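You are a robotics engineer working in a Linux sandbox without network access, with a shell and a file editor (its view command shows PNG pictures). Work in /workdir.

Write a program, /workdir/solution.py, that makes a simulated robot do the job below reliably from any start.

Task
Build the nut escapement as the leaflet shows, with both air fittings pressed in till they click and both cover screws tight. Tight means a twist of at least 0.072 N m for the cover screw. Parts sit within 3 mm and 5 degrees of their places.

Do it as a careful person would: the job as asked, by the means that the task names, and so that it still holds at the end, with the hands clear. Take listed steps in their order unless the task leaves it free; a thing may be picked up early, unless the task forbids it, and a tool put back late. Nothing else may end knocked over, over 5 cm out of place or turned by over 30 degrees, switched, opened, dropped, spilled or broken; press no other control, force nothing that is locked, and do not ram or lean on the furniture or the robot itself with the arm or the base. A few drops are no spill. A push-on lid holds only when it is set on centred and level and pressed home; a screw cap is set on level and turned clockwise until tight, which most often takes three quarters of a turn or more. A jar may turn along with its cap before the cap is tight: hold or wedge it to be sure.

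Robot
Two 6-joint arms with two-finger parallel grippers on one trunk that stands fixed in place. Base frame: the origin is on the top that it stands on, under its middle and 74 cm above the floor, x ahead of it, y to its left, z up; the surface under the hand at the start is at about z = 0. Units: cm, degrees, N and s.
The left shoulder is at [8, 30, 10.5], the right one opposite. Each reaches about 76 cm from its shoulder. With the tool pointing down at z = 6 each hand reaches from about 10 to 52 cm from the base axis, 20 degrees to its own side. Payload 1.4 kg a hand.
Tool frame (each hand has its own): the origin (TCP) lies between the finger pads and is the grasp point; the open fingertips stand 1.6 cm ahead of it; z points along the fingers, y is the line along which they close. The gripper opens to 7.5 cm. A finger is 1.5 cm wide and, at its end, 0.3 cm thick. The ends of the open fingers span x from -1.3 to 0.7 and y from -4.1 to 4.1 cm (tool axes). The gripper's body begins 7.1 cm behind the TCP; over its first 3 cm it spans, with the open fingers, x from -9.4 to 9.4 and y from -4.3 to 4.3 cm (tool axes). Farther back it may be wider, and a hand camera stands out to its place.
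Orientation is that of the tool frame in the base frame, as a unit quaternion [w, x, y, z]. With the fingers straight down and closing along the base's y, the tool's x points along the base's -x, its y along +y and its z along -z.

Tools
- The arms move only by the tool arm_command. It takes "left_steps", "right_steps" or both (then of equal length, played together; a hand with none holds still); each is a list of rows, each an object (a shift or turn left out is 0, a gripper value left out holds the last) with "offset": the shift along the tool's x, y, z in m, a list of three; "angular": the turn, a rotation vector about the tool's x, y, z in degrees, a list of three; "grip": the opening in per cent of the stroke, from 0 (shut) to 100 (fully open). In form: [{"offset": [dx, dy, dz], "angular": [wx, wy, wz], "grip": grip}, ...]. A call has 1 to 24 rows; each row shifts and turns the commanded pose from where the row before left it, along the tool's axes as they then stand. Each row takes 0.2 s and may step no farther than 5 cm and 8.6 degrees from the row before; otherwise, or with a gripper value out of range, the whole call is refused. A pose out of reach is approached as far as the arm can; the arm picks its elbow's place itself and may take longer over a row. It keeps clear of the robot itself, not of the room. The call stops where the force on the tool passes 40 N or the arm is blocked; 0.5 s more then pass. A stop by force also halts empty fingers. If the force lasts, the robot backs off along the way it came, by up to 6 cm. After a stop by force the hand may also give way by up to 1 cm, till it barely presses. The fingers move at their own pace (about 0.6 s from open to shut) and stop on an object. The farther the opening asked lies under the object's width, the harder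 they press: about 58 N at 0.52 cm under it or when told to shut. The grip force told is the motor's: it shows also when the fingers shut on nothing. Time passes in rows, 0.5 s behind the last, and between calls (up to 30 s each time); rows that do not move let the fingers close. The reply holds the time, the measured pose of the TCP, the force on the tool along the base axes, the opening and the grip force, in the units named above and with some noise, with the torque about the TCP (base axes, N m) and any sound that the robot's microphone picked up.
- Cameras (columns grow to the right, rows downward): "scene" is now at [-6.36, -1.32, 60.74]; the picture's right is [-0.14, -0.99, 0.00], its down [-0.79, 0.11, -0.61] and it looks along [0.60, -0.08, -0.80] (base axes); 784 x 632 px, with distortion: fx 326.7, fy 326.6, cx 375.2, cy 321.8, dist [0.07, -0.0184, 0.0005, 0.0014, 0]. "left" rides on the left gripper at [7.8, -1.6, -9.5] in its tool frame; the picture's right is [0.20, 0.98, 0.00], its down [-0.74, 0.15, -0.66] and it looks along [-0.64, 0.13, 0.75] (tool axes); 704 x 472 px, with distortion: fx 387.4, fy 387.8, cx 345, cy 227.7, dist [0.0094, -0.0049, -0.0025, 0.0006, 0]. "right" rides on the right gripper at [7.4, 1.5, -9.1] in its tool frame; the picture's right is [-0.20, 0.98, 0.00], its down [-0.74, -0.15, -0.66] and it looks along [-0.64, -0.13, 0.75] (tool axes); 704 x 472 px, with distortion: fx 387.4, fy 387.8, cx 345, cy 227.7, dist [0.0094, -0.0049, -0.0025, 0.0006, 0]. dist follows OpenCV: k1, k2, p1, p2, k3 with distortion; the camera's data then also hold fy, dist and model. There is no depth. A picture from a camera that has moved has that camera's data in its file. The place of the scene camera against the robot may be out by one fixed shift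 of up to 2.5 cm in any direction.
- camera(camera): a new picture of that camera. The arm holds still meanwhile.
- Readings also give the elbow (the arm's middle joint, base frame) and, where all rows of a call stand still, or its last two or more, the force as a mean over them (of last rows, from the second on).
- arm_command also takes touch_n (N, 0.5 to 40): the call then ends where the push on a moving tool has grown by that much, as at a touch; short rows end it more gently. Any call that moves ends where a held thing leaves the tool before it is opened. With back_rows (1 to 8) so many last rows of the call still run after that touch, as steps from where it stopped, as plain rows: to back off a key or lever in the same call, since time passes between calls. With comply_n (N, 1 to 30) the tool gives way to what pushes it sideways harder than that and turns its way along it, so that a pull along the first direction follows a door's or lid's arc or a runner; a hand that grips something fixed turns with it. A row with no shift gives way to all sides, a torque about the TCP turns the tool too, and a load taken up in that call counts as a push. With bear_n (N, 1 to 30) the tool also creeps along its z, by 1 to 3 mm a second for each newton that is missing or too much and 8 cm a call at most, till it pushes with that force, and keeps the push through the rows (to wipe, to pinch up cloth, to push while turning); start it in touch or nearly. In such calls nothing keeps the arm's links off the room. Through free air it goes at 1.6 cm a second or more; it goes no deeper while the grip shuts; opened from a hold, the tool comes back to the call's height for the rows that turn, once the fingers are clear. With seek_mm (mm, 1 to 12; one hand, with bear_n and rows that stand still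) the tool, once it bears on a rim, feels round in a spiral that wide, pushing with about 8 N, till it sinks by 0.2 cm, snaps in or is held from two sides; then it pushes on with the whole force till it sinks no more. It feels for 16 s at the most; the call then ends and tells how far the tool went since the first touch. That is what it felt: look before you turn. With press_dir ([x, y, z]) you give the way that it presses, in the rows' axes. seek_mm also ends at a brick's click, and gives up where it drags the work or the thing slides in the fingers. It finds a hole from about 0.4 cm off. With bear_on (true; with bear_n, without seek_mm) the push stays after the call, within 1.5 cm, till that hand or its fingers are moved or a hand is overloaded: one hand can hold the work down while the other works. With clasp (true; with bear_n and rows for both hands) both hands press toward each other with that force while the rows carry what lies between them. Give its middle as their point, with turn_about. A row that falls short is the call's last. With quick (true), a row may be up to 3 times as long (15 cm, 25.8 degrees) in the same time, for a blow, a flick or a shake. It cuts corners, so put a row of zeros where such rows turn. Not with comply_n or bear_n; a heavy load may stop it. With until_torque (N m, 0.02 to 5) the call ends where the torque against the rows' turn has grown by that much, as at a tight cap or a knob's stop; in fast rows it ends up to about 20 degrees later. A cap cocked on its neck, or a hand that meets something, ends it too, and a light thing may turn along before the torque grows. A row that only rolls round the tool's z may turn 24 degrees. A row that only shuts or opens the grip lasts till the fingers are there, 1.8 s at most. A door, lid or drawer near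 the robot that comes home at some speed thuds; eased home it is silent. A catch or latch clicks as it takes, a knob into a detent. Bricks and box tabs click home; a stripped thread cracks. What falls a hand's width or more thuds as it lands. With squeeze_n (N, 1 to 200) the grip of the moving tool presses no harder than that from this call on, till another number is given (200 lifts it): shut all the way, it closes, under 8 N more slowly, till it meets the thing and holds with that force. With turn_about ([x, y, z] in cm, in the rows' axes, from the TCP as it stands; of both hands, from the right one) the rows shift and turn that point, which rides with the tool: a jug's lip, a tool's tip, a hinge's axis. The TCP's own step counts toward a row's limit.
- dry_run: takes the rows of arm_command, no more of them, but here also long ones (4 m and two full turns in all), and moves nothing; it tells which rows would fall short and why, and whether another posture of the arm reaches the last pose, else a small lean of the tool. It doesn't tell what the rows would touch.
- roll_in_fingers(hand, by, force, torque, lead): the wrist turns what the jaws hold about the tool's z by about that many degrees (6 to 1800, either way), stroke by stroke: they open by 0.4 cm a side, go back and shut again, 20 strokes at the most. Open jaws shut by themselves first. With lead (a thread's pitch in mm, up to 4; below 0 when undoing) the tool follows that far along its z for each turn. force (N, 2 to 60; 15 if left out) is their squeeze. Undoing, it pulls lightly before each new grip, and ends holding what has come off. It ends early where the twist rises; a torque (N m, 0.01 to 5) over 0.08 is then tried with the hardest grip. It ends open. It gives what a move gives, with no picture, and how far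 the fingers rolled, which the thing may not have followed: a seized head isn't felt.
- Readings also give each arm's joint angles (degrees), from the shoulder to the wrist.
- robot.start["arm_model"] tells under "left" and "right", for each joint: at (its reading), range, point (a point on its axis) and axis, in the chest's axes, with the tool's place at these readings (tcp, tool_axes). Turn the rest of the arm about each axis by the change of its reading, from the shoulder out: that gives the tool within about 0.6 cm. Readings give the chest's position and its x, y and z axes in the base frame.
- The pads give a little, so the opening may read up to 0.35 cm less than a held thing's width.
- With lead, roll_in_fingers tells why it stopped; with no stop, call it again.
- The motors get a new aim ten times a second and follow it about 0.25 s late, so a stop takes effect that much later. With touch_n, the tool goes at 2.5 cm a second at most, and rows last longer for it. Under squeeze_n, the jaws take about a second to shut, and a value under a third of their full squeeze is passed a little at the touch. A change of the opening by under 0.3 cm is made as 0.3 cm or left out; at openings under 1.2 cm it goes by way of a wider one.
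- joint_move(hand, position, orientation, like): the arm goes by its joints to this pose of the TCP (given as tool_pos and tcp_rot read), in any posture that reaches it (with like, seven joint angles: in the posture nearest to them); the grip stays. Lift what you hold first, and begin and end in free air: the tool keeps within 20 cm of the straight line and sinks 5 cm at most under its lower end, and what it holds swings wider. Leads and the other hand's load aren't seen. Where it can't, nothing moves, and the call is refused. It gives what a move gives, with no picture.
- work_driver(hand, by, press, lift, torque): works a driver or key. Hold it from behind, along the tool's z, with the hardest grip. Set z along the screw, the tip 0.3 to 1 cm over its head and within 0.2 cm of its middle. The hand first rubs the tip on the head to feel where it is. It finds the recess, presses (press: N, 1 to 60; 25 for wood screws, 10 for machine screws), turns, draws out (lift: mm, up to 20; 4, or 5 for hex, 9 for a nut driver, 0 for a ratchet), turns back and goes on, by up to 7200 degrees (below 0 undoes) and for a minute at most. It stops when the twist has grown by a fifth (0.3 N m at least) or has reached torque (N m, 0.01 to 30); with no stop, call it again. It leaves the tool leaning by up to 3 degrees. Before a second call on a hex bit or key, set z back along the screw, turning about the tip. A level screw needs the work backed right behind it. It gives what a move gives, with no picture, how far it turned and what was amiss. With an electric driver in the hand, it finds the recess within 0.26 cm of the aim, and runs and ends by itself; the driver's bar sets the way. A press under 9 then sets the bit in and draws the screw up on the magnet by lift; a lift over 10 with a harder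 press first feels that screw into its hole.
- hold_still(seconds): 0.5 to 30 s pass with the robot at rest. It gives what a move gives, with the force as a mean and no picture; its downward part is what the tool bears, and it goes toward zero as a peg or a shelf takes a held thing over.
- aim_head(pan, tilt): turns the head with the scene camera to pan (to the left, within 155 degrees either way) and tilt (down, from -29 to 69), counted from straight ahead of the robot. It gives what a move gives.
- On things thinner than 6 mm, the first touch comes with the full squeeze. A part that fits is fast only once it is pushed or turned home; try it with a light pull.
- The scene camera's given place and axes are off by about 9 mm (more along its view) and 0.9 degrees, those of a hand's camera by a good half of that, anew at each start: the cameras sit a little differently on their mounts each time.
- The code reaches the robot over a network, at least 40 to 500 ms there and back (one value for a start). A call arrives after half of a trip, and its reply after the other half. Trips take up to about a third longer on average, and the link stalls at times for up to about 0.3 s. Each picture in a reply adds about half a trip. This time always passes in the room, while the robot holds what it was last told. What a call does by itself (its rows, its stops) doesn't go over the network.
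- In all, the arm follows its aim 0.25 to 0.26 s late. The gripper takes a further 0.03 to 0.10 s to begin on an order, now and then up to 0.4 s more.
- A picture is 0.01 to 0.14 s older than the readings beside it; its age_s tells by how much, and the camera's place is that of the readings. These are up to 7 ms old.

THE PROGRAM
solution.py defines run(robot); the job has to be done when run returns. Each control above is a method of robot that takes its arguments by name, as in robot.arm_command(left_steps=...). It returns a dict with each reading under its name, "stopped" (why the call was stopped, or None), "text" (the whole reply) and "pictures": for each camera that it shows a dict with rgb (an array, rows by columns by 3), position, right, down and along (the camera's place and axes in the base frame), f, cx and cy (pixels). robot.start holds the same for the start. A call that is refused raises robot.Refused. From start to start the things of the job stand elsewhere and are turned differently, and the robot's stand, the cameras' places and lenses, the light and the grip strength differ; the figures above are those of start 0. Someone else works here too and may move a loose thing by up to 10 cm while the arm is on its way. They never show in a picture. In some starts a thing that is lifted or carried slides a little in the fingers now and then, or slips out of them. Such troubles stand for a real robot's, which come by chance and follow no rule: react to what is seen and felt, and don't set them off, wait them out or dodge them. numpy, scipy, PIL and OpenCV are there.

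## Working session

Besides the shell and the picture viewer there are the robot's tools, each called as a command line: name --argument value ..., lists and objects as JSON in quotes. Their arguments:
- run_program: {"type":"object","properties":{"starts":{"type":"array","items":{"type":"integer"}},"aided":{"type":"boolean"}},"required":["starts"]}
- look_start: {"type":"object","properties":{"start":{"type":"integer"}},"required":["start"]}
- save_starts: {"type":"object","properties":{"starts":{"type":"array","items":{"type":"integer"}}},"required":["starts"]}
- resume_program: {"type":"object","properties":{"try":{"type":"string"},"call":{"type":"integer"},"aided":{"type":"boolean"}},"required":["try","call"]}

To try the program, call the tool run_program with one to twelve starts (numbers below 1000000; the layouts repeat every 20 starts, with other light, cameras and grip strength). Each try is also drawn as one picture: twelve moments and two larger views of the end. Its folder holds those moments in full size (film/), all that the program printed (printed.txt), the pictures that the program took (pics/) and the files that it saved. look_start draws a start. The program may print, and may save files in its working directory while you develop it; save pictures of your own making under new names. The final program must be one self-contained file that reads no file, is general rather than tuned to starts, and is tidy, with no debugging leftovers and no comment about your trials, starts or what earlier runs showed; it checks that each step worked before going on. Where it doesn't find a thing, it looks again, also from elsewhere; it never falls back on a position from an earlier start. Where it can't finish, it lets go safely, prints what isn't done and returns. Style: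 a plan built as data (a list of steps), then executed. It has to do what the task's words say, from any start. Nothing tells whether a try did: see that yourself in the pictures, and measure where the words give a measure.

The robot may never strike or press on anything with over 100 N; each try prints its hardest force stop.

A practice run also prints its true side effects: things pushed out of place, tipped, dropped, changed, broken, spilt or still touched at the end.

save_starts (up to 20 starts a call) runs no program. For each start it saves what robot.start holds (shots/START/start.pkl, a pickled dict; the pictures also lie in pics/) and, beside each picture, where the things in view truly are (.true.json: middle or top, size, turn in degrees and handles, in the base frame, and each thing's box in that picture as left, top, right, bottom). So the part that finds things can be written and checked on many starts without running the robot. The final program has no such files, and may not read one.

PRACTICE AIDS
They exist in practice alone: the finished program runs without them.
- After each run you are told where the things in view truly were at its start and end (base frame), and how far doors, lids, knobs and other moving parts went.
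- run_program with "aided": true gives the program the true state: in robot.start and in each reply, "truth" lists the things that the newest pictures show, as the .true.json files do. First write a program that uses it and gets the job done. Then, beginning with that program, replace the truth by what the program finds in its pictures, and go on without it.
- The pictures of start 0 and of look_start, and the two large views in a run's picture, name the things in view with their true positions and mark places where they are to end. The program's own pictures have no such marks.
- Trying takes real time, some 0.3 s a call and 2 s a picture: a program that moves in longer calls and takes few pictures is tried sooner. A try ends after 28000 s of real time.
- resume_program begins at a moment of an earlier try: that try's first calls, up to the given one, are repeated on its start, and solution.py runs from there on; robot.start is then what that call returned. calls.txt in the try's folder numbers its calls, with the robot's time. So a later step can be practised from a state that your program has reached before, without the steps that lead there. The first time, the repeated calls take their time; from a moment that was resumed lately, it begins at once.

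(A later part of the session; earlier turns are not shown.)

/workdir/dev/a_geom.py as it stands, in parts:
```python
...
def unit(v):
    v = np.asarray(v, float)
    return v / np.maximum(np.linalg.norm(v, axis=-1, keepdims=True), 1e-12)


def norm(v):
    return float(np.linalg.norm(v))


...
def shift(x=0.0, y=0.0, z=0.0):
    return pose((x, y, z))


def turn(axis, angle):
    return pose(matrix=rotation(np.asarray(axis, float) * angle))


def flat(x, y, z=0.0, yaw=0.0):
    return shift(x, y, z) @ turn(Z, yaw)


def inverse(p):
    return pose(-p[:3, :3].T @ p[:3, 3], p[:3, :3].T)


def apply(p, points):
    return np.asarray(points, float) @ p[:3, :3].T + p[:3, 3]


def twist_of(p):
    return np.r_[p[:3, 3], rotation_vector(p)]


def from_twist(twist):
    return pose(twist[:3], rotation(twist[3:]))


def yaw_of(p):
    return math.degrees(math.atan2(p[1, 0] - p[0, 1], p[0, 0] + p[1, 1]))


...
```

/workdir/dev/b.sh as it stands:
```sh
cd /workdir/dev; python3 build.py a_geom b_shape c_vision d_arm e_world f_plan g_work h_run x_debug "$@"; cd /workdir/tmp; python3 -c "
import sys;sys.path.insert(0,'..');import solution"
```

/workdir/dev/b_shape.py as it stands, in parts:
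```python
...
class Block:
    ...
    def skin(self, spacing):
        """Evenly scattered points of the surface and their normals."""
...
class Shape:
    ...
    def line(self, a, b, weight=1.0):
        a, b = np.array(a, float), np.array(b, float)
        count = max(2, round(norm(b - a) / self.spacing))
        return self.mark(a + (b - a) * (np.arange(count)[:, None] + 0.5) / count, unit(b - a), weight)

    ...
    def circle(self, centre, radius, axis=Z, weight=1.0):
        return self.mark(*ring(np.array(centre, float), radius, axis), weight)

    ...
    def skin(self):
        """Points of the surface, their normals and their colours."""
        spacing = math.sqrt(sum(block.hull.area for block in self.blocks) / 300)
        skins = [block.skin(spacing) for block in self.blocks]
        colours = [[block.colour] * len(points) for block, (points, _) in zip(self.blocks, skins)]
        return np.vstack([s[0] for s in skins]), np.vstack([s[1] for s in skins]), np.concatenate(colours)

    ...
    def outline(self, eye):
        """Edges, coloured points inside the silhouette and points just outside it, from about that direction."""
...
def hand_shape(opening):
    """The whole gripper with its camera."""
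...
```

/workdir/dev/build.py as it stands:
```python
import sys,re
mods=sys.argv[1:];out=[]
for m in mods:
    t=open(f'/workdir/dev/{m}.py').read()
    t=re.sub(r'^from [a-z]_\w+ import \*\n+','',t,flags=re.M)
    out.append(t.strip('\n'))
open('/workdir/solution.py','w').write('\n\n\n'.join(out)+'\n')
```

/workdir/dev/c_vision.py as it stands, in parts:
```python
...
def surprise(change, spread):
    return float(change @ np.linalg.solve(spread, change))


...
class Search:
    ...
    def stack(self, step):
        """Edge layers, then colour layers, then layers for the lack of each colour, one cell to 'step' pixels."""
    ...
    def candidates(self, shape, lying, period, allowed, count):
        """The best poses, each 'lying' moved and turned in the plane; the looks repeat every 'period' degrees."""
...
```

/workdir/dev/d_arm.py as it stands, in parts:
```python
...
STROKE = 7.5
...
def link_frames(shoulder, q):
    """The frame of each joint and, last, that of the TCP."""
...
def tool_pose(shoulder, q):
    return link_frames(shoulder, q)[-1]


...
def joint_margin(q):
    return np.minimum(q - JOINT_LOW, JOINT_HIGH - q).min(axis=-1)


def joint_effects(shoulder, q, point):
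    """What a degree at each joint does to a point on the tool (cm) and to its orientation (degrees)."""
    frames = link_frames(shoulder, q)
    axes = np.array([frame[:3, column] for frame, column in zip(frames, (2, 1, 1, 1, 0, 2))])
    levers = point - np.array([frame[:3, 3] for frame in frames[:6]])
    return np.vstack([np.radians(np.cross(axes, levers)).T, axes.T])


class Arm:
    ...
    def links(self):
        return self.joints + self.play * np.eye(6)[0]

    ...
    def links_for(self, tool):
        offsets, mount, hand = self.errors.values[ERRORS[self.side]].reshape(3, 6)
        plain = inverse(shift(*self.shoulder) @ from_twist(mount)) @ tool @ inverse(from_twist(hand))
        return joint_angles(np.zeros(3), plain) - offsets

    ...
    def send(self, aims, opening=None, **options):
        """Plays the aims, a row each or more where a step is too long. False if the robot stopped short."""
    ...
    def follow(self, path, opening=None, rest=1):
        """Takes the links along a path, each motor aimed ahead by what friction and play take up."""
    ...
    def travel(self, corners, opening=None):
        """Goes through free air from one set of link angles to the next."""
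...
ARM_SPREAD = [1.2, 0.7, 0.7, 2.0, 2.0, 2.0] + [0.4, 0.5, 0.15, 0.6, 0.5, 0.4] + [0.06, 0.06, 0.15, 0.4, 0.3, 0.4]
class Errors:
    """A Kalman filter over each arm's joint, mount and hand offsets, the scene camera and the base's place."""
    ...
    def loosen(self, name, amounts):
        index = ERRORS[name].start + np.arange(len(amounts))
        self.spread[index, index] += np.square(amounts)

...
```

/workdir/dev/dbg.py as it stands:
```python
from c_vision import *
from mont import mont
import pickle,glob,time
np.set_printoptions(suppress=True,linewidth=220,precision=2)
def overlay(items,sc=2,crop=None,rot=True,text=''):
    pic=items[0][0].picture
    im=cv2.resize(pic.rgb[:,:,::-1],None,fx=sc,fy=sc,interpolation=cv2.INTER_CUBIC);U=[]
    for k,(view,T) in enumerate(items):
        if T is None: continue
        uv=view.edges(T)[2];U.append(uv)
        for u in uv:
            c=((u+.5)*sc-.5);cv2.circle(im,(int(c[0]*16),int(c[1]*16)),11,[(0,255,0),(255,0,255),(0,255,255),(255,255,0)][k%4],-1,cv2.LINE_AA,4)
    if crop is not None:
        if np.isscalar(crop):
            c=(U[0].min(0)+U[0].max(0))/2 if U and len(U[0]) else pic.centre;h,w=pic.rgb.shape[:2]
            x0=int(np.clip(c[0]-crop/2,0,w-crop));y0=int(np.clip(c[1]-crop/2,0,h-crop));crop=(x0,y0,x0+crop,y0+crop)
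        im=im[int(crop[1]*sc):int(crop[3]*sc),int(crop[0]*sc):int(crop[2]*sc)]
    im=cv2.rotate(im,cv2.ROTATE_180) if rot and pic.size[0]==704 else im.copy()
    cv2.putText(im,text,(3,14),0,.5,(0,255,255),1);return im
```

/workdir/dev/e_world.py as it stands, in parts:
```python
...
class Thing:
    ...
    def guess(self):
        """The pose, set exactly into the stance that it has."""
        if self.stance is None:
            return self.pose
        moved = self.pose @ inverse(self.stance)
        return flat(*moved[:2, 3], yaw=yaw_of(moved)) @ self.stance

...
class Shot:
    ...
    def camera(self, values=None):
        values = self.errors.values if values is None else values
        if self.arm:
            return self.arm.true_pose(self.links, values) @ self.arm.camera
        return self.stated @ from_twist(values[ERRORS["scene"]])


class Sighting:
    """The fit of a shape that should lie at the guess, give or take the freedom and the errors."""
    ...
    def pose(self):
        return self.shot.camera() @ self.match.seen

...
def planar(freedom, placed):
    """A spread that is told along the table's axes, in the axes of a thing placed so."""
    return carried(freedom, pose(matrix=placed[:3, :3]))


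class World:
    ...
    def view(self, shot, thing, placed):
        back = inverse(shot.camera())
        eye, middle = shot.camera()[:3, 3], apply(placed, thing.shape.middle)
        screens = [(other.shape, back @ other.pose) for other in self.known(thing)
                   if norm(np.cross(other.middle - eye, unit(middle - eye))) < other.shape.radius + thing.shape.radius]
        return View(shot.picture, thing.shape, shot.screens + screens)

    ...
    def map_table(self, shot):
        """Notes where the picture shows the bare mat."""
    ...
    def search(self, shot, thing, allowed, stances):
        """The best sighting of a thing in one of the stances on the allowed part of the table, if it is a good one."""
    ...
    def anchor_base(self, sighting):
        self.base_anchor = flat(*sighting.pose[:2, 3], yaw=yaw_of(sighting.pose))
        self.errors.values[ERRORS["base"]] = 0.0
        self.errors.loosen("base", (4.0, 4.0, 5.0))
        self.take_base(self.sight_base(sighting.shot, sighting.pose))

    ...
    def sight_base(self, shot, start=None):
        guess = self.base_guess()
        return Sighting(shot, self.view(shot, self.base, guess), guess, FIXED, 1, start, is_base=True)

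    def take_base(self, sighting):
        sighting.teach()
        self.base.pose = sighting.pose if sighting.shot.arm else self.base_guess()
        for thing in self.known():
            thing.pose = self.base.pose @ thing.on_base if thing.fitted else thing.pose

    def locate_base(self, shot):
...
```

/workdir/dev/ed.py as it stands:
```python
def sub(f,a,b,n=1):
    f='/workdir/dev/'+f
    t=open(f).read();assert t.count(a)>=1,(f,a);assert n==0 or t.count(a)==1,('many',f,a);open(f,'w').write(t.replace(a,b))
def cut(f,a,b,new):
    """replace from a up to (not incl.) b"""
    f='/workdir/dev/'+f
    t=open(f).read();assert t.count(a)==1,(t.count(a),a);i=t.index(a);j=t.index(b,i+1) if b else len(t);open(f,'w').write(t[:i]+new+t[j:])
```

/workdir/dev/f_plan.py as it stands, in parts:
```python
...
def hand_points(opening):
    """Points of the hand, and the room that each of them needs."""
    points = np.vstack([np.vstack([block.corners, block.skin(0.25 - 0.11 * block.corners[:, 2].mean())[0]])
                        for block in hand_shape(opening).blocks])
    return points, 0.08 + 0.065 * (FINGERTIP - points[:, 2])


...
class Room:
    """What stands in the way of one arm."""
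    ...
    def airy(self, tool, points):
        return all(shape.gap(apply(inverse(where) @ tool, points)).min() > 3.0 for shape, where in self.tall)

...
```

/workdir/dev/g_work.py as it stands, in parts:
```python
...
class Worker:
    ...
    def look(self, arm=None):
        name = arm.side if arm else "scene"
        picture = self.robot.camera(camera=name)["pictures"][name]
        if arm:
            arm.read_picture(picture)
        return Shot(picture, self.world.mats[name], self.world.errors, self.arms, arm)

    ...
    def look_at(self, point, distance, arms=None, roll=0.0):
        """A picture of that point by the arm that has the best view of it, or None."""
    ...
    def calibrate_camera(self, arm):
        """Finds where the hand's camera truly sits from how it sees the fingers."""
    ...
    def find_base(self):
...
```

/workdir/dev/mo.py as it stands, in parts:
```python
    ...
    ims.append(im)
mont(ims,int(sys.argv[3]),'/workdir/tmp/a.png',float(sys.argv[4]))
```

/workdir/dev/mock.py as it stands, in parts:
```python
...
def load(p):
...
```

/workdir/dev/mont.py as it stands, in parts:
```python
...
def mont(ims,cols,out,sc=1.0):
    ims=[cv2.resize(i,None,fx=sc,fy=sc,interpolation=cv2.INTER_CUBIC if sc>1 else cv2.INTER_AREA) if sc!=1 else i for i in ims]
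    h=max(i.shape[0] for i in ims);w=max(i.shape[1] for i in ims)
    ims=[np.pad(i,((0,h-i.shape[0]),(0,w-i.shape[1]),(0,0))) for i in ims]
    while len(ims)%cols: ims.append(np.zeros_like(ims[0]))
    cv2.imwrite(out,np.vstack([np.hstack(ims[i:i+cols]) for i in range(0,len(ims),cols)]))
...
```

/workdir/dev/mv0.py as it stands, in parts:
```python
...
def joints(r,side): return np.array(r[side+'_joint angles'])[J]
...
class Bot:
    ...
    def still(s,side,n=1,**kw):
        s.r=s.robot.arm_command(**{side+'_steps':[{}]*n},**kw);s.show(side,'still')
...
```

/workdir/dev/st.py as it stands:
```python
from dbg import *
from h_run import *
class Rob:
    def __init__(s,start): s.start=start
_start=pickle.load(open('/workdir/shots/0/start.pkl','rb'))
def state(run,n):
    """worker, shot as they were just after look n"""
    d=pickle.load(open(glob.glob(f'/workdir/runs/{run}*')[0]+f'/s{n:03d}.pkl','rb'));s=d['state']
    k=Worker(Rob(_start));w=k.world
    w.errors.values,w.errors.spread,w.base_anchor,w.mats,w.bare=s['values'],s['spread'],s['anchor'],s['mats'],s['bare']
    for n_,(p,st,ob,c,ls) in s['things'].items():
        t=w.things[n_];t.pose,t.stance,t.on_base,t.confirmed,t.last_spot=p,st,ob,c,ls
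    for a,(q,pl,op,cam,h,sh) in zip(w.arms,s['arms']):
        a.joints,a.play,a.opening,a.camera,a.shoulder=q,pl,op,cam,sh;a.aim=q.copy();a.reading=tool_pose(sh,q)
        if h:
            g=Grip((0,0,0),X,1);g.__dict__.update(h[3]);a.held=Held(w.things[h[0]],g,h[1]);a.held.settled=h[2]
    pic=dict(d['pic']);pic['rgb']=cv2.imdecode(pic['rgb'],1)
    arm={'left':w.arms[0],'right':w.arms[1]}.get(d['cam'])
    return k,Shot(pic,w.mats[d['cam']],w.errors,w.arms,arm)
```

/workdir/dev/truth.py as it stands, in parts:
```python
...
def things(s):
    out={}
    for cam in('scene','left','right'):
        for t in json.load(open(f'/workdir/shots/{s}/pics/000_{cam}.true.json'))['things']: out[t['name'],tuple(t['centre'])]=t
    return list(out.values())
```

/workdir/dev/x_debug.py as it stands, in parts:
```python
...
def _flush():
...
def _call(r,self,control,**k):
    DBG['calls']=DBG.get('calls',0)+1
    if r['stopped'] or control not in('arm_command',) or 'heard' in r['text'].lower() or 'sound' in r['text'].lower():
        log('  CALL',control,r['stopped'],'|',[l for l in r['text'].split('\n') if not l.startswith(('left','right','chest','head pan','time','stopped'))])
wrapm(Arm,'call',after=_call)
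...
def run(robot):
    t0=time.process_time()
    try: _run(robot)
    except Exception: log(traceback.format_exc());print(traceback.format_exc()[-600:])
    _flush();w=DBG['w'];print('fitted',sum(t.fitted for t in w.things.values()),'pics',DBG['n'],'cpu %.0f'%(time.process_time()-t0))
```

```bash
cd /workdir/dev && cat > t20.py <<'E'
from st import *
import collections,re
D,qb=pickle.load(open('../runs/015_start24/dry.pkl','rb'))
sh=np.array([6,30,10.5])
def pts(blocks): return np.vstack([np.vstack([b.corners,b.skin(.8)[0]]) for b in blocks])
H=hand_shape(2.5).blocks
G={'f2.5':pts(H[:4]),'f7.5':pts(hand_shape(7.5).blocks[:4]),'body':pts(H[4:5]),'wrist':pts(H[5:6]),'cam':pts(H[6:])}
for centre in ((6,30),(6,-30),(-4,0)):
    S=[(q,t) for c,q,t in D if c==centre and not re.search('row 1 \(',t)]
    bad=np.array(['row 2' in t or ', 2' in t for q,t in S]);T=[tool_pose(sh,q) for q,t in S]
    print(centre,len(S),bad.mean())
    P={k:np.array([apply(t,v) for t in T]) for k,v in G.items()}
    R={k:np.hypot(v[...,0]-centre[0],v[...,1]-centre[1]) for k,v in P.items()}
    res=[]
    for f in('f2.5','f7.5'):
      for top in (3,5,7,9,11,13,16,20,60):
        for r0 in (3,5):
          d={k:(np.hypot(np.maximum(R[k]-r0,0),np.maximum(P[k][...,2]-top,0))+r0).min(1) for k in G}
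          for cam in(0,1):
            m=np.minimum(d[f],d['body']);m=np.minimum(m,d['wrist']);m=np.minimum(m,d['cam']) if cam else m
            e,th=min((((m<th)!=bad).sum(),th) for th in np.arange(2,12,.1))
            res.append((e,f,top,r0,cam,round(th,1),round(m[bad].max(),1),round(m[~bad].min(),1)))
    for r in sorted(res)[:4]: print('  ',r)
E
python3 t20.py 2>&1 | sed 's/np.[a-z0-9]*//g'
```

```text
/workdir/dev/t20.py:9: SyntaxWarning: invalid escape sequence '\('
  S=[(q,t) for c,q,t in D if c==centre and not re.search('row 1 \(',t)]
(6, 30) 900 0.44333333333333336
   ((190), 'f7.5', 16, 3, 1, (4.7), (9.6), (3.0))
   ((195), 'f7.5', 60, 3, 1, (4.5), (9.5), (3.0))
   ((196), 'f7.5', 20, 3, 1, (4.5), (9.5), (3.0))
   ((197), 'f7.5', 16, 5, 1, (5.0), (9.6), (5.0))
(6, -30) 500 0.612
   ((81), 'f7.5', 11, 3, 0, (7.1), (11.9), (3.6))
   ((82), 'f7.5', 11, 5, 0, (7.1), (11.9), (5.0))
   ((84), 'f7.5', 13, 5, 0, (6.8), (11.9), (5.0))
   ((85), 'f7.5', 9, 3, 0, (7.1), (12.0), (3.6))
(-4, 0) 200 0.545
   ((27), 'f7.5', 9, 3, 1, (5.8), (10.5), (3.0))
   ((30), 'f7.5', 9, 5, 1, (5.8), (10.5), (5.0))
   ((31), 'f2.5', 9, 3, 1, (5.5), (11.4), (3.0))
   ((31), 'f7.5', 11, 5, 1, (5.2), (10.3), (5.0))
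```

```bash
cd /workdir/dev && cat > t20.py <<'E'
from st import *
import collections,re
D,qb=pickle.load(open('../runs/015_start24/dry.pkl','rb'))
sh=np.array([6,30,10.5])
for centre in ((6,30),(6,-30)):
    S=[(q,t) for c,q,t in D if c==centre and not re.search(r'row 1 \(',t)]
    bad=np.array(['row 2' in t or ', 2' in t for q,t in S]);T=np.array([tool_pose(sh,q) for q,t in S]);Q=np.array([q for q,t in S])
    rel=T[:,:2,3]-centre;r=np.linalg.norm(rel,axis=1);az=np.degrees(np.arctan2(rel[:,1],rel[:,0]));low=T[:,2,3]<3.1
    print(centre)
    for a0,a1 in((-90,-50),(-50,-20),(-20,20),(20,50),(50,90)):
        print(a0,a1,[ '%d/%d'%((~bad[m]).sum(),m.sum()) for lo in(7.5,9,10.5,12,13.5) for m in [low&(r>=lo)&(r<lo+1.5)&(az>a0)&(az<=a1)]])
    m=low&(r<10)&(abs(az)<35)
    out=np.c_[rel/r[:,None],0*r];side=np.cross(Z,out)
    A=np.c_[bad,r,az,np.degrees(np.arcsin((T[:,:3,2]*out).sum(1))),np.degrees(np.arcsin((T[:,:3,2]*side).sum(1))),Q][m]
    print(A[~bad[m]].round()[:22]);print(A[bad[m]].round()[:8])
E
python3 t20.py 2>&1
```

```text
(6, 30)
-90 -50 ['0/23', '1/27', '7/23', '14/29', '20/32']
-50 -20 ['6/16', '14/23', '9/16', '17/25', '22/24']
-20 20 ['8/20', '15/29', '14/24', '27/36', '21/23']
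20 50 ['3/13', '15/22', '10/12', '18/21', '29/35']
50 90 ['0/18', '2/16', '8/32', '16/27', '36/46']
[[  0.   9. -17. -15.   7. -43. -20. 148.  69.   0.  81.]
 [  0.   9. -28.  -6.  15. -34. -23. 147.  64. -14. -46.]
 [  0.   8. -27. -34.   7. -31.  10. 136.  68.  -5. -12.]
 [  0.  10.  -8. -18.  -3. -20. -15. 143.  69.   7.  67.]
 [  0.  10. -26. -15. -11.   1. -11. 145.  65.   3. -53.]
 [  0.   9. -18. -25.  -4. -23.  -2. 140.  66.   7.  39.]
 [  0.  10. -27. -53.  21. -43.  37. 122.  81.  -7.   6.]
 [  0.   9.  -4. -24. -17.   3.  -2. 139.  70.  14.  45.]
 [  0.   9. -12. -28. -12. -14.  -1. 139.  71.  13.  65.]
 [  0.  10. -24. -21. -15. -22.  -4. 141.  66.  14.  63.]
 [  0.   9.  -5. -34. -21.   7.  16. 131.  73.  13.  25.]
 [  0.   8.  15. -18.   4.  -5. -14. 146.  66.   3.  56.]
 [  0.  10.  30. -11.  20.  17. -10. 143.  62. -17. -39.]
 [  0.   8.  -3. -30. -13.  -2.   2. 139.  70.  12.  52.]
 [  0.  10. -27. -10. -17. -21. -16. 146.  62.  16.  55.]
 [  0.   9. -12. -14.  17. -23. -10. 142.  65. -14. -32.]
 [  0.  10. -13.  -7. -29.  24.  -1. 143.  62.  19.  -9.]
 [  0.   9.  30. -26.   0.  15. -13. 144.  74.   7.  98.]
 [  0.  10. -24. -15.  -9. -30. -18. 146.  66.  11.  74.]
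 [  0.   9. -19. -20. -25.  15.   6. 141.  64.  10. -34.]
 [  0.   9. -24. -10.  25. -37. -21. 149.  68. -22. -96.]
 [  0.   9.  24. -20. -25.  35.  -9. 141.  74.  21.  86.]]
[[  1.  10. -34.  -0.   7. -42. -25. 148.  58.  -6.  -7.]
 [  1.   9. -14. -15.  15. -41.  -7. 144.  64.  -7.  25.]
 [  1.   9.  -6. -27.  25. -26.  14. 136.  66. -14. -12.]
 [  1.  10.   9.  -3.  20. -13. -16. 144.  62. -18. -19.]
 [  1.   8.   1. -11.  -1.  -3. -19. 146.  64.   2.  15.]
 [  1.   9.  30. -12.  22.   3.  -5. 142.  65. -15.  -1.]
 [  1.   8.  -5. -10.   8. -27. -18. 147.  63.  -4.  27.]
 [  1.   9.  14. -12. -15.  34.  -8. 144.  61.   9.  -6.]]
(6, -30)
-90 -50 ['0/1', '0/1', '0/0', '0/0', '0/1']
-50 -20 ['0/5', '0/1', '0/2', '0/0', '0/1']
-20 20 ['1/12', '1/6', '3/11', '2/7', '7/10']
20 50 ['4/17', '12/16', '9/17', '8/18', '17/23']
50 90 ['1/29', '0/33', '9/38', '28/57', '39/60']
[[  0.   8.  -9.  -5. -39. -77.  68.  31.  45.  18.  -0.]
 [  0.   9. -11.  -1. -42. -76.  65.  38.  38.  17.  -8.]
 [  0.  10.  20. -30. -20. -70.  67.  34.  56.  30. -40.]
 [  0.  10.  35. -39. -14. -77.  41.  80.  27.  30.  73.]
 [  0.   8.  28.   1. -47. -85.  38.  85.  12. -17. -39.]
 [  0.   9.  34. -34. -44. -79.  33. 109. -25.  14.  15.]
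 [  0.  10.  21. -20. -22. -71.  54.  59.  43.  19. -80.]]
[[  1.   8. -29.  -1. -43. -81.  56.  58.  30.  26. 111.]
 [  1.   9.  13. -21. -34. -77.  52.  58.  33.  21.  17.]
 [  1.   8.  14.   3. -38. -90.  49.  69.  25. -11.  58.]
 [  1.   9.  15.  23. -35. -92.  61.  46.  42. -33.  20.]
 [  1.   8. -24.  20. -36. -88.  55.  62.  21.  -3.  74.]
 [  1.   9.  23.  28. -38. -93.  63.  43.  47. -44.  -4.]
 [  1.   9. -22.  13. -35. -77.  60.  51.  31.   9. -82.]
 [  1.   9. -28.  25. -38. -86.  56.  58.  17.  -2.  47.]]
```

```bash
cd /workdir/dev && cat > t20.py <<'E'
from st import *
import collections,re
D,qb=pickle.load(open('../runs/015_start24/dry.pkl','rb'))
sh=np.array([6,30,10.5])
def pts(blocks): return np.vstack([np.vstack([b.corners,b.skin(1.2)[0]]) for b in blocks])
S=[(c,q,t) for c,q,t in D if c!=(-4,0) and not re.search(r'row 1 \(',t)]
bad=np.array(['row 2' in t or ', 2' in t for c,q,t in S]);T=np.array([tool_pose(sh,q) for c,q,t in S])
other=np.array(['other arm' in t for c,q,t in S]);own=np.array([c[1]>0 for c,q,t in S])
C=np.array([[*c,0] for c,q,t in S]);QB=np.array([q if c[1]>0 else qb for c,q,t in S])
for op in (2.5,7.5):
  H=hand_shape(op).blocks
  G={'f':pts(H[:4]),'body':pts(H[4:6]),'cam':pts(H[6:])}
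  P={k:(np.einsum('nij,pj->npi',T[:,:3,:3],v)+T[:,None,:3,3]-C[:,None]).astype(np.float32) for k,v in G.items()}
  def box(p,h,c): return np.linalg.norm(np.maximum(np.abs(p-np.float32(c))-np.float32(h),0),axis=-1).min(1)
  az=np.radians(QB[:,0])[:,None]
  L={k:np.stack([np.cos(az)*p[...,0]+np.sin(az)*p[...,1],np.cos(az)*p[...,1]-np.sin(az)*p[...,0],p[...,2]],-1).astype(np.float32) for k,p in P.items()}
  le=np.radians(QB[:,1])[:,None]
  U={k:np.stack([np.cos(le)*(p[...,0]-2)-np.sin(le)*(p[...,2]-10.5),p[...,1],np.sin(le)*(p[...,0]-2)+np.cos(le)*(p[...,2]-10.5)],-1).astype(np.float32) for k,p in L.items()}
  def feat(x):
    F=[]
    for k in('f','body'):
        F+=[box(P[k],(abs(x[0]),abs(x[1]),0.5),(x[2],0,0))-x[3],box(L[k],(abs(x[4]),abs(x[5]),abs(x[6])),(x[7],0,0))-x[8],box(U[k],(0,abs(x[9]),13),(0,0,13))-x[10]]
    F.append(box(U['cam'],(0,abs(x[9]),13),(0,0,13))-x[11])
    return np.array(F)
  def loss(x): return np.logaddexp(0,np.where(bad,1,-1)*feat(x).min(0)/.4).sum()
  x=np.array([3.6,10,0,2,2,2,10,0,4,1,4,1.]);l=loss(x);rng=np.random.default_rng(0)
  for it in range(900):
    y=x+rng.normal(0,.6,12)*(rng.random(12)<.25);m=loss(y)
    if m<l: x,l=y,m
  f=feat(x);e=(f.min(0)<0)!=bad
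  print(op,x,l,e[own].sum(),e[~own].sum(),np.bincount(f.argmin(0)[bad]),np.percentile(f.min(0)[bad],[90,97,100]),np.percentile(f.min(0)[~bad],[0,3,10]))
E
time python3 t20.py 2>&1
```

```text
2.5 [ 2.06  7.39 -2.29  4.6   4.8   2.15 14.07 -2.25  3.17  0.55  3.4   1.99] 428.42978833658043 134 52 [246  80   0   5 182  14 178] [0.12 0.89 2.03] [-2.57 -1.07 -0.29]
7.5 [ 2.42  6.48 -2.54  3.77  3.42  2.17 16.97 -3.84  2.62 -1.9   2.9   1.64] 479.9046531964814 140 50 [197 176  70   2  26  30 204] [0.28 0.91 2.75] [-2.28 -1.27 -0.32]
real	3m9.111s
user	3m6.323s
sys	0m0.254s
```

```bash
cd /workdir/dev && cat > t22.py <<'E'
from st import *
k,sh=state('014_start20',11);w=k.world;th=w.things['plate'];print(sh.links, th.stance[2,3])
g=th.guess();v=w.view(sh,th,g)
a=Sighting(sh,v,g,planar(LEVEL,g),start=g,stance=th.stance);print(a.score,a.change,np.sqrt(np.diag(a.prior)),surprise(a.change,a.prior))
b=Sighting(sh,v,a.pose,LOOSE,4);print(b.score,twist_of(b.pose))
for st in th.stances:
    m=b.pose@inverse(st);g=flat(*m[:2,3],yaw=yaw_of(m))@st
    c=Sighting(sh,v,g,planar(LEVEL,g),start=b.pose,stance=st);print(c.score,c.change,surprise(c.change,c.prior))
print(w.errors.values[:36].reshape(6,6));print(np.sqrt(np.diag(w.errors.spread))[:36].reshape(6,6))
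for r,n in(('014_start24',56),('014_start22',30),('012',28)):
    w=state(r,n)[0].world;print(r);print(w.errors.values[:36].reshape(2,18))
E
python3 t22.py
```

```text
[85.   22.58 84.79 38.27  2.2   4.13] 1.2
0.9278318729175794 [ 0.42  0.23  1.17  0.35 -1.75 -0.88] [0.74 0.92 0.26 0.57 0.43 6.04] 20.88299709667671
0.9279357847283913 [17.68 16.53  2.37  1.61 -1.2  80.86]
0.9277829478637004 [-0.04 -0.01  1.17  0.37 -1.74 -0.03] 21.188595866210765
0.9253781117627478 [ 0.09 -0.05  2.3   0.01 -2.22  0.21] 84.50080482192634
[[-2.22  0.06 -0.08 -2.58 -2.9  -3.67]
 [-0.56 -0.18 -0.02  0.23 -0.23 -0.24]
 [ 0.01 -0.02  0.02 -0.4  -0.1  -0.06]
 [-1.52  1.18  0.14  3.53 -0.9  -2.32]
 [ 0.37 -0.33  0.04 -0.01  0.31 -0.14]
 [-0.1  -0.11 -0.05  0.61 -0.3   0.31]]
[[0.72 0.54 0.63 0.41 0.55 1.  ]
 [0.36 0.41 0.14 0.52 0.46 0.39]
 [0.03 0.04 0.15 0.11 0.11 0.36]
 [0.79 0.53 0.54 0.42 0.36 1.  ]
 [0.31 0.37 0.14 0.27 0.36 0.39]
 [0.03 0.04 0.14 0.11 0.11 0.36]]
014_start24
[[ 0.92  0.41 -0.31 -4.06 -0.78 -0.18  0.2  -0.06 -0.06 -0.28 -0.46  0.1  -0.03  0.01  0.03 -0.24 -0.32 -0.05]
 [-0.92  0.72 -0.21 -4.74 -1.45  3.66 -0.09  0.35 -0.04 -0.59 -0.77 -0.1  -0.18  0.01  0.02  0.47 -0.49  0.09]]
014_start22
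[[ 0.42  0.86  0.69  0.57 -2.04  3.19 -0.07 -0.16 -0.06 -0.15 -1.    0.05 -0.01  0.01  0.02 -0.42 -0.    0.08]
 [ 0.86  0.07  0.16 -1.64  0.06 -0.03 -0.18  0.26 -0.04 -0.34 -0.15  0.1  -0.07  0.01  0.04  0.2  -0.16 -0.03]]
012
[[-0.92  0.13  0.07 -2.59 -0.22 -0.47 -0.31  0.23 -0.05  0.17 -0.06 -0.1  -0.03  0.01  0.03 -0.45 -0.18 -0.05]
 [-0.61  1.04  0.11  1.15  0.59 -0.71  0.5   0.11  0.08 -0.18 -0.3  -0.07 -0.11  0.   -0.1   0.37 -0.26 -0.04]]
```

```bash
cd /workdir/dev && python3 - <<'E'
from ed import *
sub('x_debug.py',"""    DBG['calls']=DBG.get('calls',0)+1
""","""    DBG['calls']=DBG.get('calls',0)+1
    DBG.setdefault('moves',[]).append((self.side,r['time'],self.aim.copy(),self.joints.copy(),self.held and self.held.thing.name,len(k.get(self.side+'_steps',())),self.force,self.opening))
""")
sub('x_debug.py',"    _flush();w=DBG['w']","    pickle.dump(DBG.get('moves'),open('moves.pkl','wb'));_flush();w=DBG['w']")
E
cat > p7.py <<'E'
def _run(robot):
    k=Worker(robot);w=k.world
    for a in k.arms: k.calibrate_camera(a)
    k.find_base()
    out=[];rng=np.random.default_rng(2);Errors.drift=lambda s,side,m:s.loosen(side,.02+.08*np.sqrt(np.abs(m)))
    for a in k.arms:
        n=0
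        while n<18:
            P=w.base.middle+np.r_[rng.normal(0,2,2),0];az=math.degrees(math.atan2(*(P-a.shoulder)[1::-1]))
            F=turn(Z,az)@turn(Y,180-rng.uniform(-30,45))@turn(X,rng.normal(0,15))@turn(Z,rng.uniform(-100,100))
            sight=(F@a.camera)[:3,:3]@unit((0,-.17,1))
            T=shift(*(P-rng.uniform(18,32)*sight-(F@a.camera)[:3,3]))@F;q=a.links_for(T);room=Room(w,a)
            if sight[2]>-.5 or joint_margin(q)<3 or q[2]>135 or apply(T,room.outline())[:,2].min()<room.height or not room.airy(T,hand_points(STROKE)[0]): continue
            n+=1;k.go(a,q,STROKE);sh=k.look(a);s=w.sight_base(sh)
            if s.match.support<.8:
                C=Search(sh.picture,sh.camera(),sh.blind,sh.blind).candidates(w.base.shape,UPRIGHT,360,lambda s,m:norm(s-w.base.middle)<9+m,4)
                s=max([s]+[w.sight_base(sh,c) for c in C],key=lambda e:e.merit)
            if s.match.support>.7: w.take_base(s);out.append((a.side,a.joints.copy(),a.play,a.aim.copy(),a.camera,s.match.seen,s.match.spread,s.match.support,a.shoulder))
        pickle.dump(out,open('views.pkl','wb'))
    a=k.arms[1];k.go(a,np.array([20.,12,100,62,3,20]));DBG['moves']=[]
    for i in range(110):
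        step=rng.choice([-1,1],6)*rng.choice([0,.04,.08,.15,.3,.6],6)
        a.follow([a.links()+step],rest=2)
        DBG['moves'][-1]+=(step,)
        if i%10==9: time.sleep(3);a.send([a.aim])
E
sh b.sh p7
```

```text
(no output)
```

run_program --starts '[20,24]' --aided true

```text
start 20: the program ran to its end; ended at 358 s after 220 calls; force stops 0; side effects: none; picture: runs/016_start20/film.png
truly, at the start (base frame, cm): brass wear plate middle [17.9, 16.2, 1.6], turned -98.0 degrees; track rail middle [24.3, 15.3, 1.7], turned -98.0 degrees; track rail middle [28.9, 14.7, 1.7], turned -98.0 degrees; amber cover middle [42.0, 30.3, 0.9], turned -54.0 degrees; white shuttle middle [19.1, 2.0, 1.4], turned 161.0 degrees; red guide middle [23.4, -27.8, 0.9], turned 132.0 degrees; air cylinder middle [26.1, -44.0, 1.4], turned -31.0 degrees; orange sensor middle [44.5, -17.3, 2.6], turned -162.0 degrees; air fitting middle [21.3, -20.1, 0.6], turned 36.0 degrees; air fitting middle [53.6, -32.5, 0.6], turned -136.0 degrees; cover screw middle [45.5, -25.2, 2.4], turned -88.0 degrees; cover screw middle [45.6, -29.6, 2.4], turned -88.0 degrees; fitting stand middle [38.0, -31.5, 1.2], turned -90.0 degrees; screw holder middle [45.6, -27.4, 1.3], turned -88.0 degrees; cover rest middle [38.3, 21.3, 0.6], turned -100.0 degrees; plate rest middle [22.4, 15.6, 0.6], turned -98.0 degrees
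truly, at the end (base frame, cm): brass wear plate middle [17.9, 16.2, 1.6], turned -98.0 degrees; track rail middle [24.3, 15.3, 1.7], turned -98.0 degrees; track rail middle [28.9, 14.7, 1.7], turned -98.0 degrees; amber cover middle [42.0, 30.3, 0.9], turned -54.0 degrees; white shuttle middle [19.1, 2.0, 1.4], turned 161.0 degrees; red guide middle [23.4, -27.8, 0.9], turned 132.0 degrees; air cylinder middle [26.1, -44.0, 1.4], turned -31.0 degrees; orange sensor middle [44.5, -17.3, 2.6], turned -162.0 degrees; air fitting middle [21.3, -20.1, 0.6], turned 36.0 degrees; air fitting middle [53.6, -32.5, 0.6], turned -136.0 degrees; cover screw middle [45.5, -25.2, 2.4], turned -88.0 degrees; cover screw middle [45.6, -29.6, 2.4], turned -88.0 degrees; fitting stand middle [38.0, -31.5, 1.2], turned -90.0 degrees; screw holder middle [45.6, -27.4, 1.3], turned -88.0 degrees; escapement base middle [32.8, -7.8, 2.2], turned -90.0 degrees; bench screwdriver middle [48.9, 2.1, 1.5], turned -90.0 degrees
fitted 0 pics 45 cpu 19

start 24: the program ran to its end; ended at 370 s after 221 calls; force stops 0; side effects: none; picture: runs/016_start24/film.png
truly, at the start (base frame, cm): brass wear plate middle [21.6, 37.4, 1.6], turned -121.0 degrees; track rail middle [27.1, 34.0, 1.7], turned -121.0 degrees; track rail middle [31.1, 31.6, 1.7], turned -121.0 degrees; amber cover middle [51.3, 41.4, 0.9], turned -172.0 degrees; white shuttle middle [17.9, -11.9, 1.4], turned -147.0 degrees; red guide middle [17.9, 2.2, 0.9], turned -156.0 degrees; air cylinder middle [35.5, -27.6, 1.4], turned 104.0 degrees; orange sensor middle [29.2, -4.7, 2.6], turned 155.0 degrees; air fitting middle [34.1, -5.3, 0.6], turned -75.0 degrees; air fitting middle [28.4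, -27.5, 0.6], turned -142.0 degrees; cover screw middle [45.9, -8.5, 2.4], turned -77.0 degrees; cover screw middle [46.9, -12.8, 2.4], turned -77.0 degrees; cover rest middle [44.5, 34.6, 0.6], turned -96.0 degrees; bench screwdriver middle [47.2, 17.8, 1.5], turned -86.0 degrees; plate rest middle [25.4, 35.0, 0.6], turned -121.0 degrees; fitting stand middle [37.6, -12.7, 1.2], turned -86.0 degrees
truly, at the end (base frame, cm): brass wear plate middle [21.6, 37.4, 1.6], turned -121.0 degrees; track rail middle [27.1, 34.0, 1.7], turned -121.0 degrees; track rail middle [31.1, 31.6, 1.7], turned -121.0 degrees; amber cover middle [51.3, 41.4, 0.9], turned -172.0 degrees; white shuttle middle [17.9, -11.9, 1.4], turned -147.0 degrees; red guide middle [17.9, 2.2, 0.9], turned -156.0 degrees; air cylinder middle [35.5, -27.6, 1.4], turned 104.0 degrees; orange sensor middle [29.2, -4.7, 2.6], turned 155.0 degrees; air fitting middle [34.1, -5.3, 0.6], turned -75.0 degrees; air fitting middle [28.4, -27.5, 0.6], turned -142.0 degrees; cover screw middle [45.9, -8.5, 2.4], turned -77.0 degrees; cover screw middle [46.9, -12.8, 2.4], turned -77.0 degrees; screw holder middle [46.4, -10.6, 1.3], turned -77.0 degrees; fitting stand middle [37.6, -12.7, 1.2], turned -86.0 degrees; plate rest middle [25.4, 35.0, 0.6], turned -121.0 degrees; cover rest middle [44.5, 34.6, 0.6], turned -96.0 degrees
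fitted 0 pics 45 cpu 19
```

```bash
cd /workdir/dev && cat > t23.py <<'E'
from st import *
from scipy.optimize import least_squares
def torques(sh,q):
    F=link_frames(sh,q)
    masses=[(1,1.47,(0,0,13.2)),(2,0.98,(-3,0,12)),(3,0.47,(0,0,5.5)),(4,0.4,(0,0,3.5)),(6,0.7,(-3.,0,-10))]
    t=np.zeros(6)
    for f,m,c in masses:
        J=joint_effects(sh,q,apply(F[f],c))[2]*0.01*180/np.pi
        J[min(f,5)+1:]=0;t-=9.81*m*J
    return t
for run,by in(('016_start20',-7.8),('016_start24',12.2)):
    V=pickle.load(open(f'../runs/{run}/views.pkl','rb'))
    for side in('left','right'):
        v=[e for e in V if e[0]==side and e[7]>.8];sh=v[0][8];B=flat(32.8,by,0,-90)
        tq=np.array([torques(sh,e[1]) for e in v])
        def res(x,mode):
            r=[]
            for e,t in zip(v,tq):
                q=e[1]+x[:6]+e[2]*np.eye(6)[0]*x[30]
                if 'f' in mode: q=q+x[18:24]*t
                if 'b' in mode: q=q+x[24:30]*np.tanh(t/.05)
                C=shift(*sh)@from_twist(x[6:12])@tool_pose(np.zeros(3),q)@from_twist(x[12:18])@e[4]
                d=twist_of(inverse(inverse(C)@B)@e[5]);r.append(d/np.array([.05,.05,.05,.12,.12,.12]))
            return np.r_[np.ravel(r),x[:18]/np.array(ARM_SPREAD)*.5,x[18:24]/2,x[24:30]/1,(x[30]-1)/.5]
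        print(run,side,len(v),'torque sd',tq.std(0))
        for mode in('','f','b','fb'):
            x0=np.zeros(31);x0[30]=1;s=least_squares(res,x0,args=(mode,));r=s.fun[:6*len(v)].reshape(-1,6)*np.array([.05,.05,.05,.12,.12,.12])
            print('  %2s'%mode,r.std(0),'off',s.x[:6],*(('flex',s.x[19:24],'back',s.x[25:30],'play %.1f'%s.x[30]) if mode else ()))
E
python3 t23.py 2>&1 | sed 's/  */ /g'
```

```text
016_start20 left 18 torque sd [0. 1.7 0.26 0.25 0.14 0.03]
 [0.11 0.1 0.06 0.21 0.2 0.36] off [-0.26 -0.55 0.69 -3.73 -2.36 -2.21]
 f [0.11 0.09 0.06 0.16 0.19 0.32] off [-0.2 0.83 -0.94 -3.64 -2.23 -2.11] flex [0.01 0.22 0.57 1.88 5.1 ] back [0. 0. 0. 0. 0.] play 0.7
 b [0.12 0.1 0.06 0.19 0.19 0.34] off [-0.25 -0.23 0.4 -3.74 -2.3 -2.19] flex [ 0. 0. 0. 0. -0.] back [-0.12 0.2 0.08 0. 0.31] play 0.7
 fb [0.11 0.09 0.06 0.16 0.19 0.32] off [-0.22 0.61 -0.65 -3.61 -2.22 -2.12] flex [0.01 0.22 0.59 2.18 1.12] back [ 0.31 -0.33 -0.01 -0.05 0.31] play 0.8
016_start20 right 18 torque sd [0. 1.3 0.26 0.25 0.21 0.03]
 [0.09 0.09 0.06 0.19 0.14 0.4 ] off [-0.42 0. 1.25 3.94 -1.87 -1.39]
 f [0.08 0.09 0.05 0.16 0.11 0.33] off [-0.52 1.16 -0.92 4.04 -1.87 -1.5 ] flex [-0.01 0.32 0.16 1.5 5.58] back [0. 0. 0. 0. 0.] play 0.5
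 b [0.08 0.09 0.06 0.16 0.15 0.32] off [-0.51 0.23 0.95 3.7 -1.94 -1.45] flex [-0. -0. 0. -0. -0.] back [0.12 0.48 0.13 0.15 0.45] play 0.5
 fb [0.07 0.09 0.05 0.15 0.13 0.32] off [-0.55 0.81 -0.54 3.85 -1.96 -1.52] flex [-0.03 0.33 -0.05 1.1 -0.92] back [ 0.41 -0.28 0.14 0.09 0.48] play 0.5
016_start24 left 18 torque sd [0. 1.89 0.28 0.28 0.15 0.02]
 [0.04 0.04 0.03 0.09 0.13 0.11] off [-0.25 -0.57 0.27 -4.39 -0.78 -0.44]
 f [0.04 0.04 0.03 0.08 0.12 0.11] off [-0.24 -0.26 0.35 -4.41 -0.75 -0.42] flex [0.03 0. 0.36 1.25 0.68] back [0. 0. 0. 0. 0.] play 0.9
 b [0.04 0.04 0.02 0.1 0.11 0.11] off [-0.19 -0.36 0.2 -4.44 -0.78 -0.37] flex [-0. 0. 0. -0. 0.] back [0.03 0.1 0.07 0.1 0.04] play 1.0
 fb [0.04 0.04 0.03 0.09 0.11 0.11] off [-0.18 -0.33 0.25 -4.43 -0.76 -0.37] flex [ 0.02 -0. 0.25 0.58 -0.02] back [0.02 0.13 0.04 0.1 0.05] play 0.9
016_start24 right 18 torque sd [0. 1.22 0.26 0.22 0.22 0.03]
 [0.06 0.05 0.04 0.11 0.07 0.16] off [-0.7 0.34 0.07 -4.86 -1.21 4.84]
 f [0.05 0.05 0.03 0.1 0.07 0.14] off [-0.71 0.08 0.04 -4.71 -1.19 4.83] flex [ 0.03 -0. 0.22 0.24 2.27] back [0. 0. 0. 0. 0.] play 0.6
 b [0.05 0.05 0.03 0.1 0.08 0.14] off [-0.72 0.43 0.13 -4.96 -1.21 4.81] flex [-0. -0. 0. 0. 0.] back [0.22 0.06 0.03 0.09 0.18] play 0.6
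 fb [0.05 0.04 0.03 0.1 0.08 0.14] off [-0.68 -0.04 0.25 -4.56 -1.17 4.85] flex [ 0.04 -0.07 0.37 -0.2 -0.03] back [-0.02 0.13 -0.06 0.12 0.18] play 0.6
```

```bash
cd /workdir/dev && cat > t24.py <<'E'
from st import *
ims=[]
for run in('016_start20','016_start24'):
    M=pickle.load(open(f'../runs/{run}/moves.pkl','rb'))
    A=np.array([m[2] for m in M]);Q=np.array([m[3] for m in M]);L=A-Q;dQ=np.diff(Q,axis=0);dA=np.diff(A,axis=0);dt=np.diff([m[1] for m in M])
    S=np.array([m[8] if len(m)>8 else np.zeros(6) for m in M])[1:];wait=np.array([len(m)<=8 for m in M])[1:]
    print(run)
    for j in range(6):
        lag=L[1:,j];s=S[:,j];still=(np.abs(dA[:,j])<1e-6)
        e=(dQ[:,j]-s)*np.sign(s)
        print(j,'creep/lag wait %.3f still %.3f'%tuple((dQ[m,j]@L[:-1][m,j])/(L[:-1][m,j]**2).sum() for m in(wait,still&~wait)),'still sd %.3f'%dQ[still&~wait,j].std(),' overshoot by size',[('%.2f+-%.2f'%(e[m].mean(),e[m].std())) for z in(.04,.08,.15,.3,.6) for m in[np.isclose(abs(s),z)]])
        im=np.full((260,300,3),255,np.uint8);cv2.line(im,(150,0),(150,260),(200,200,200));cv2.line(im,(0,130),(300,130),(200,200,200))
        for y in(-1,1): cv2.line(im,(0,130-80*y),(300,130-80*y),(230,230,230))
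        for k in range(len(lag)):
            rev=np.sign(dA[k,j])!=np.sign(L[k,j]-L[:,j].mean())
            cv2.circle(im,(int(150+dQ[k,j]*170),int(130-lag[k]*80)),2,(0,160,0) if still[k] else (0,0,255) if rev else (255,0,0),-1)
        cv2.putText(im,'J%d'%(j+1),(3,14),0,.5,(0,0,0));ims.append(im)
mont(ims,6,'/workdir/tmp/a.png')
E
python3 t24.py
```

```text
016_start20
0 creep/lag wait 0.147 still 0.119 still sd 0.081  overshoot by size ['0.23+-0.20', '0.20+-0.27', '0.19+-0.22', '0.21+-0.24', '0.25+-0.18']
1 creep/lag wait 0.029 still 0.032 still sd 0.065  overshoot by size ['0.01+-0.05', '-0.04+-0.06', '-0.10+-0.04', '-0.21+-0.09', '-0.29+-0.16']
2 creep/lag wait 0.133 still 0.057 still sd 0.134  overshoot by size ['0.16+-0.12', '0.14+-0.12', '0.16+-0.20', '0.05+-0.15', '0.16+-0.22']
3 creep/lag wait 0.100 still 0.222 still sd 0.167  overshoot by size ['0.18+-0.16', '0.16+-0.19', '0.17+-0.19', '0.15+-0.20', '0.14+-0.22']
4 creep/lag wait 0.021 still 0.158 still sd 0.141  overshoot by size ['0.31+-0.12', '0.25+-0.12', '0.27+-0.20', '0.23+-0.14', '0.25+-0.10']
5 creep/lag wait 0.062 still 0.173 still sd 0.157  overshoot by size ['0.34+-0.17', '0.35+-0.19', '0.40+-0.19', '0.35+-0.14', '0.35+-0.14']
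016_start24
0 creep/lag wait 0.044 still 0.191 still sd 0.111  overshoot by size ['0.20+-0.25', '0.17+-0.22', '0.17+-0.24', '0.12+-0.20', '0.05+-0.30']
1 creep/lag wait 0.044 still 0.049 still sd 0.082  overshoot by size ['0.15+-0.15', '0.17+-0.21', '0.14+-0.21', '0.01+-0.27', '0.01+-0.28']
2 creep/lag wait 0.089 still 0.114 still sd 0.198  overshoot by size ['0.15+-0.25', '0.22+-0.23', '0.20+-0.31', '0.25+-0.42', '0.25+-0.26']
3 creep/lag wait 0.041 still 0.229 still sd 0.246  overshoot by size ['0.16+-0.33', '0.23+-0.22', '0.15+-0.36', '0.15+-0.30', '-0.05+-0.41']
4 creep/lag wait 0.040 still 0.180 still sd 0.165  overshoot by size ['0.25+-0.14', '0.32+-0.12', '0.20+-0.16', '0.21+-0.21', '0.20+-0.13']
5 creep/lag wait 0.046 still 0.216 still sd 0.204  overshoot by size ['0.42+-0.21', '0.37+-0.22', '0.47+-0.23', '0.44+-0.21', '0.42+-0.33']
```

View /workdir/tmp/a.png

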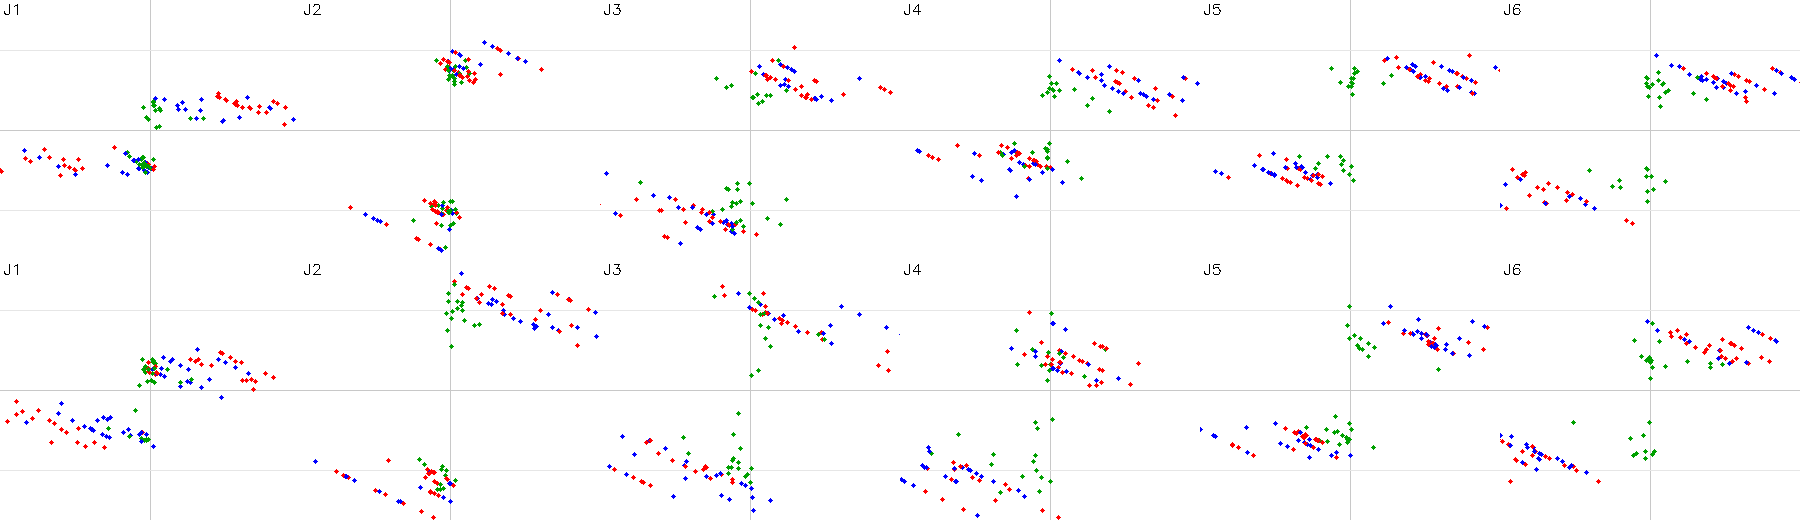

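```bash
cd /workdir/dev && cat > p7.py <<'E'
def _run(robot):
    k=Worker(robot);w=k.world;a=k.arms[1]
    k.calibrate_camera(a);k.arms[0].travel([PARKED])
    sh=k.look();w.map_table(sh);w.anchor_base(w.search(sh,w.base,w.on_table,[UPRIGHT]))
    w.locate_base(k.look_at(w.base.middle,19,[a],0))
    rng=np.random.default_rng(2);F=np.array([.35,.95,.9,.55,.55,.65]);out=[];q0=a.links()
    def shake(amps,centre): a.send([centre+m*F for m in amps]+[centre])
    alt=lambda n:(-1.)**np.arange(n)
    modes={'d8':np.linspace(1.6,.6,8)*alt(8),'d12':np.linspace(1.7,.6,12)*alt(12),'d20':np.linspace(1.7,.6,20)*alt(20),'slow':np.repeat(np.linspace(1.35,.65,8)*alt(8),2)}
    for name,amps in modes.items():
        for i in range(16):
            c=q0+rng.normal(0,.25,6);shake(amps,c);seen=None
            if name in('d12','slow') and i<10: sh=k.look(a);seen=w.sight_base(sh).match.seen
            out.append((name,c,a.aim.copy(),a.joints.copy(),seen,a.play))
    for name,shares in(('ramp',(.6,.8,.9,1,1)),('slowramp',(.4,.6,.7,.8,.85,.9,.95,1,1))):
        for i in range(30):
            step=rng.choice([-1,1],6)*rng.uniform(.1,.4,6)*(rng.random(6)<.6);q=a.joints.copy();old=a.aim.copy()
            new=np.where(step!=0,q+step+np.sign(step)*F,old)
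            a.send([old+(new-old)*s for s in shares]);out.append((name,step,a.aim.copy(),a.joints.copy(),q,old))
    pickle.dump((out,a.camera,a.shoulder,w.errors.values,w.base.pose),open('dith.pkl','wb'))
E
sh b.sh p7; cat > t25.py <<'E'
from st import *
for run in sys.argv[1:]:
    out,cam,sh,val,B=pickle.load(open(glob.glob(f'../runs/{run}*')[0]+'/dith.pkl','rb'))
    for name in dict.fromkeys(o[0] for o in out):
        O=[o for o in out if o[0]==name];L=np.array([o[2]-o[3] for o in O])
        if 'ramp' in name:
            S=np.array([o[1] for o in O]);dq=np.array([o[3]-o[4] for o in O]);e=dq-S
            print(name,'err sd',np.array([np.sqrt((e[S[:,j]>0,j].var()+e[S[:,j]<0,j].var())/2) for j in range(6)]),'mean',np.array([(e[:,j]*np.sign(S[:,j]))[S[:,j]!=0].mean() for j in range(6)]),'still',np.array([dq[S[:,j]==0,j].std() for j in range(6)]));continue
        J=joint_effects(sh,O[0][3],tool_pose(sh,O[0][3])[:3,3])
        print(name,'lag',L.mean(0),'sd',L.std(0),'tip sd',(L@J[:3].T).std(0))
        V=[o for o in O if o[4] is not None]
        if V:
            for pl in(0,1):
                d=np.array([(B@inverse(o[4])@inverse(cam))[:3,3]-tool_pose(sh,o[3]+val[18:24]+pl*o[5]*np.eye(6)[0])[:3,3] for o in V]);print('   vision-reading sd',d.std(0).round(3).tolist(),end='')
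            d=np.array([(B@inverse(o[4])@inverse(cam))[:3,3]-tool_pose(sh,o[1]+val[18:24])[:3,3] for o in V]);print('  vision-aim',d.std(0).round(3).tolist())
E
sed -i 's/^from st import \*/from st import *\nimport sys/' t25.py
```

```text
(no output)
```

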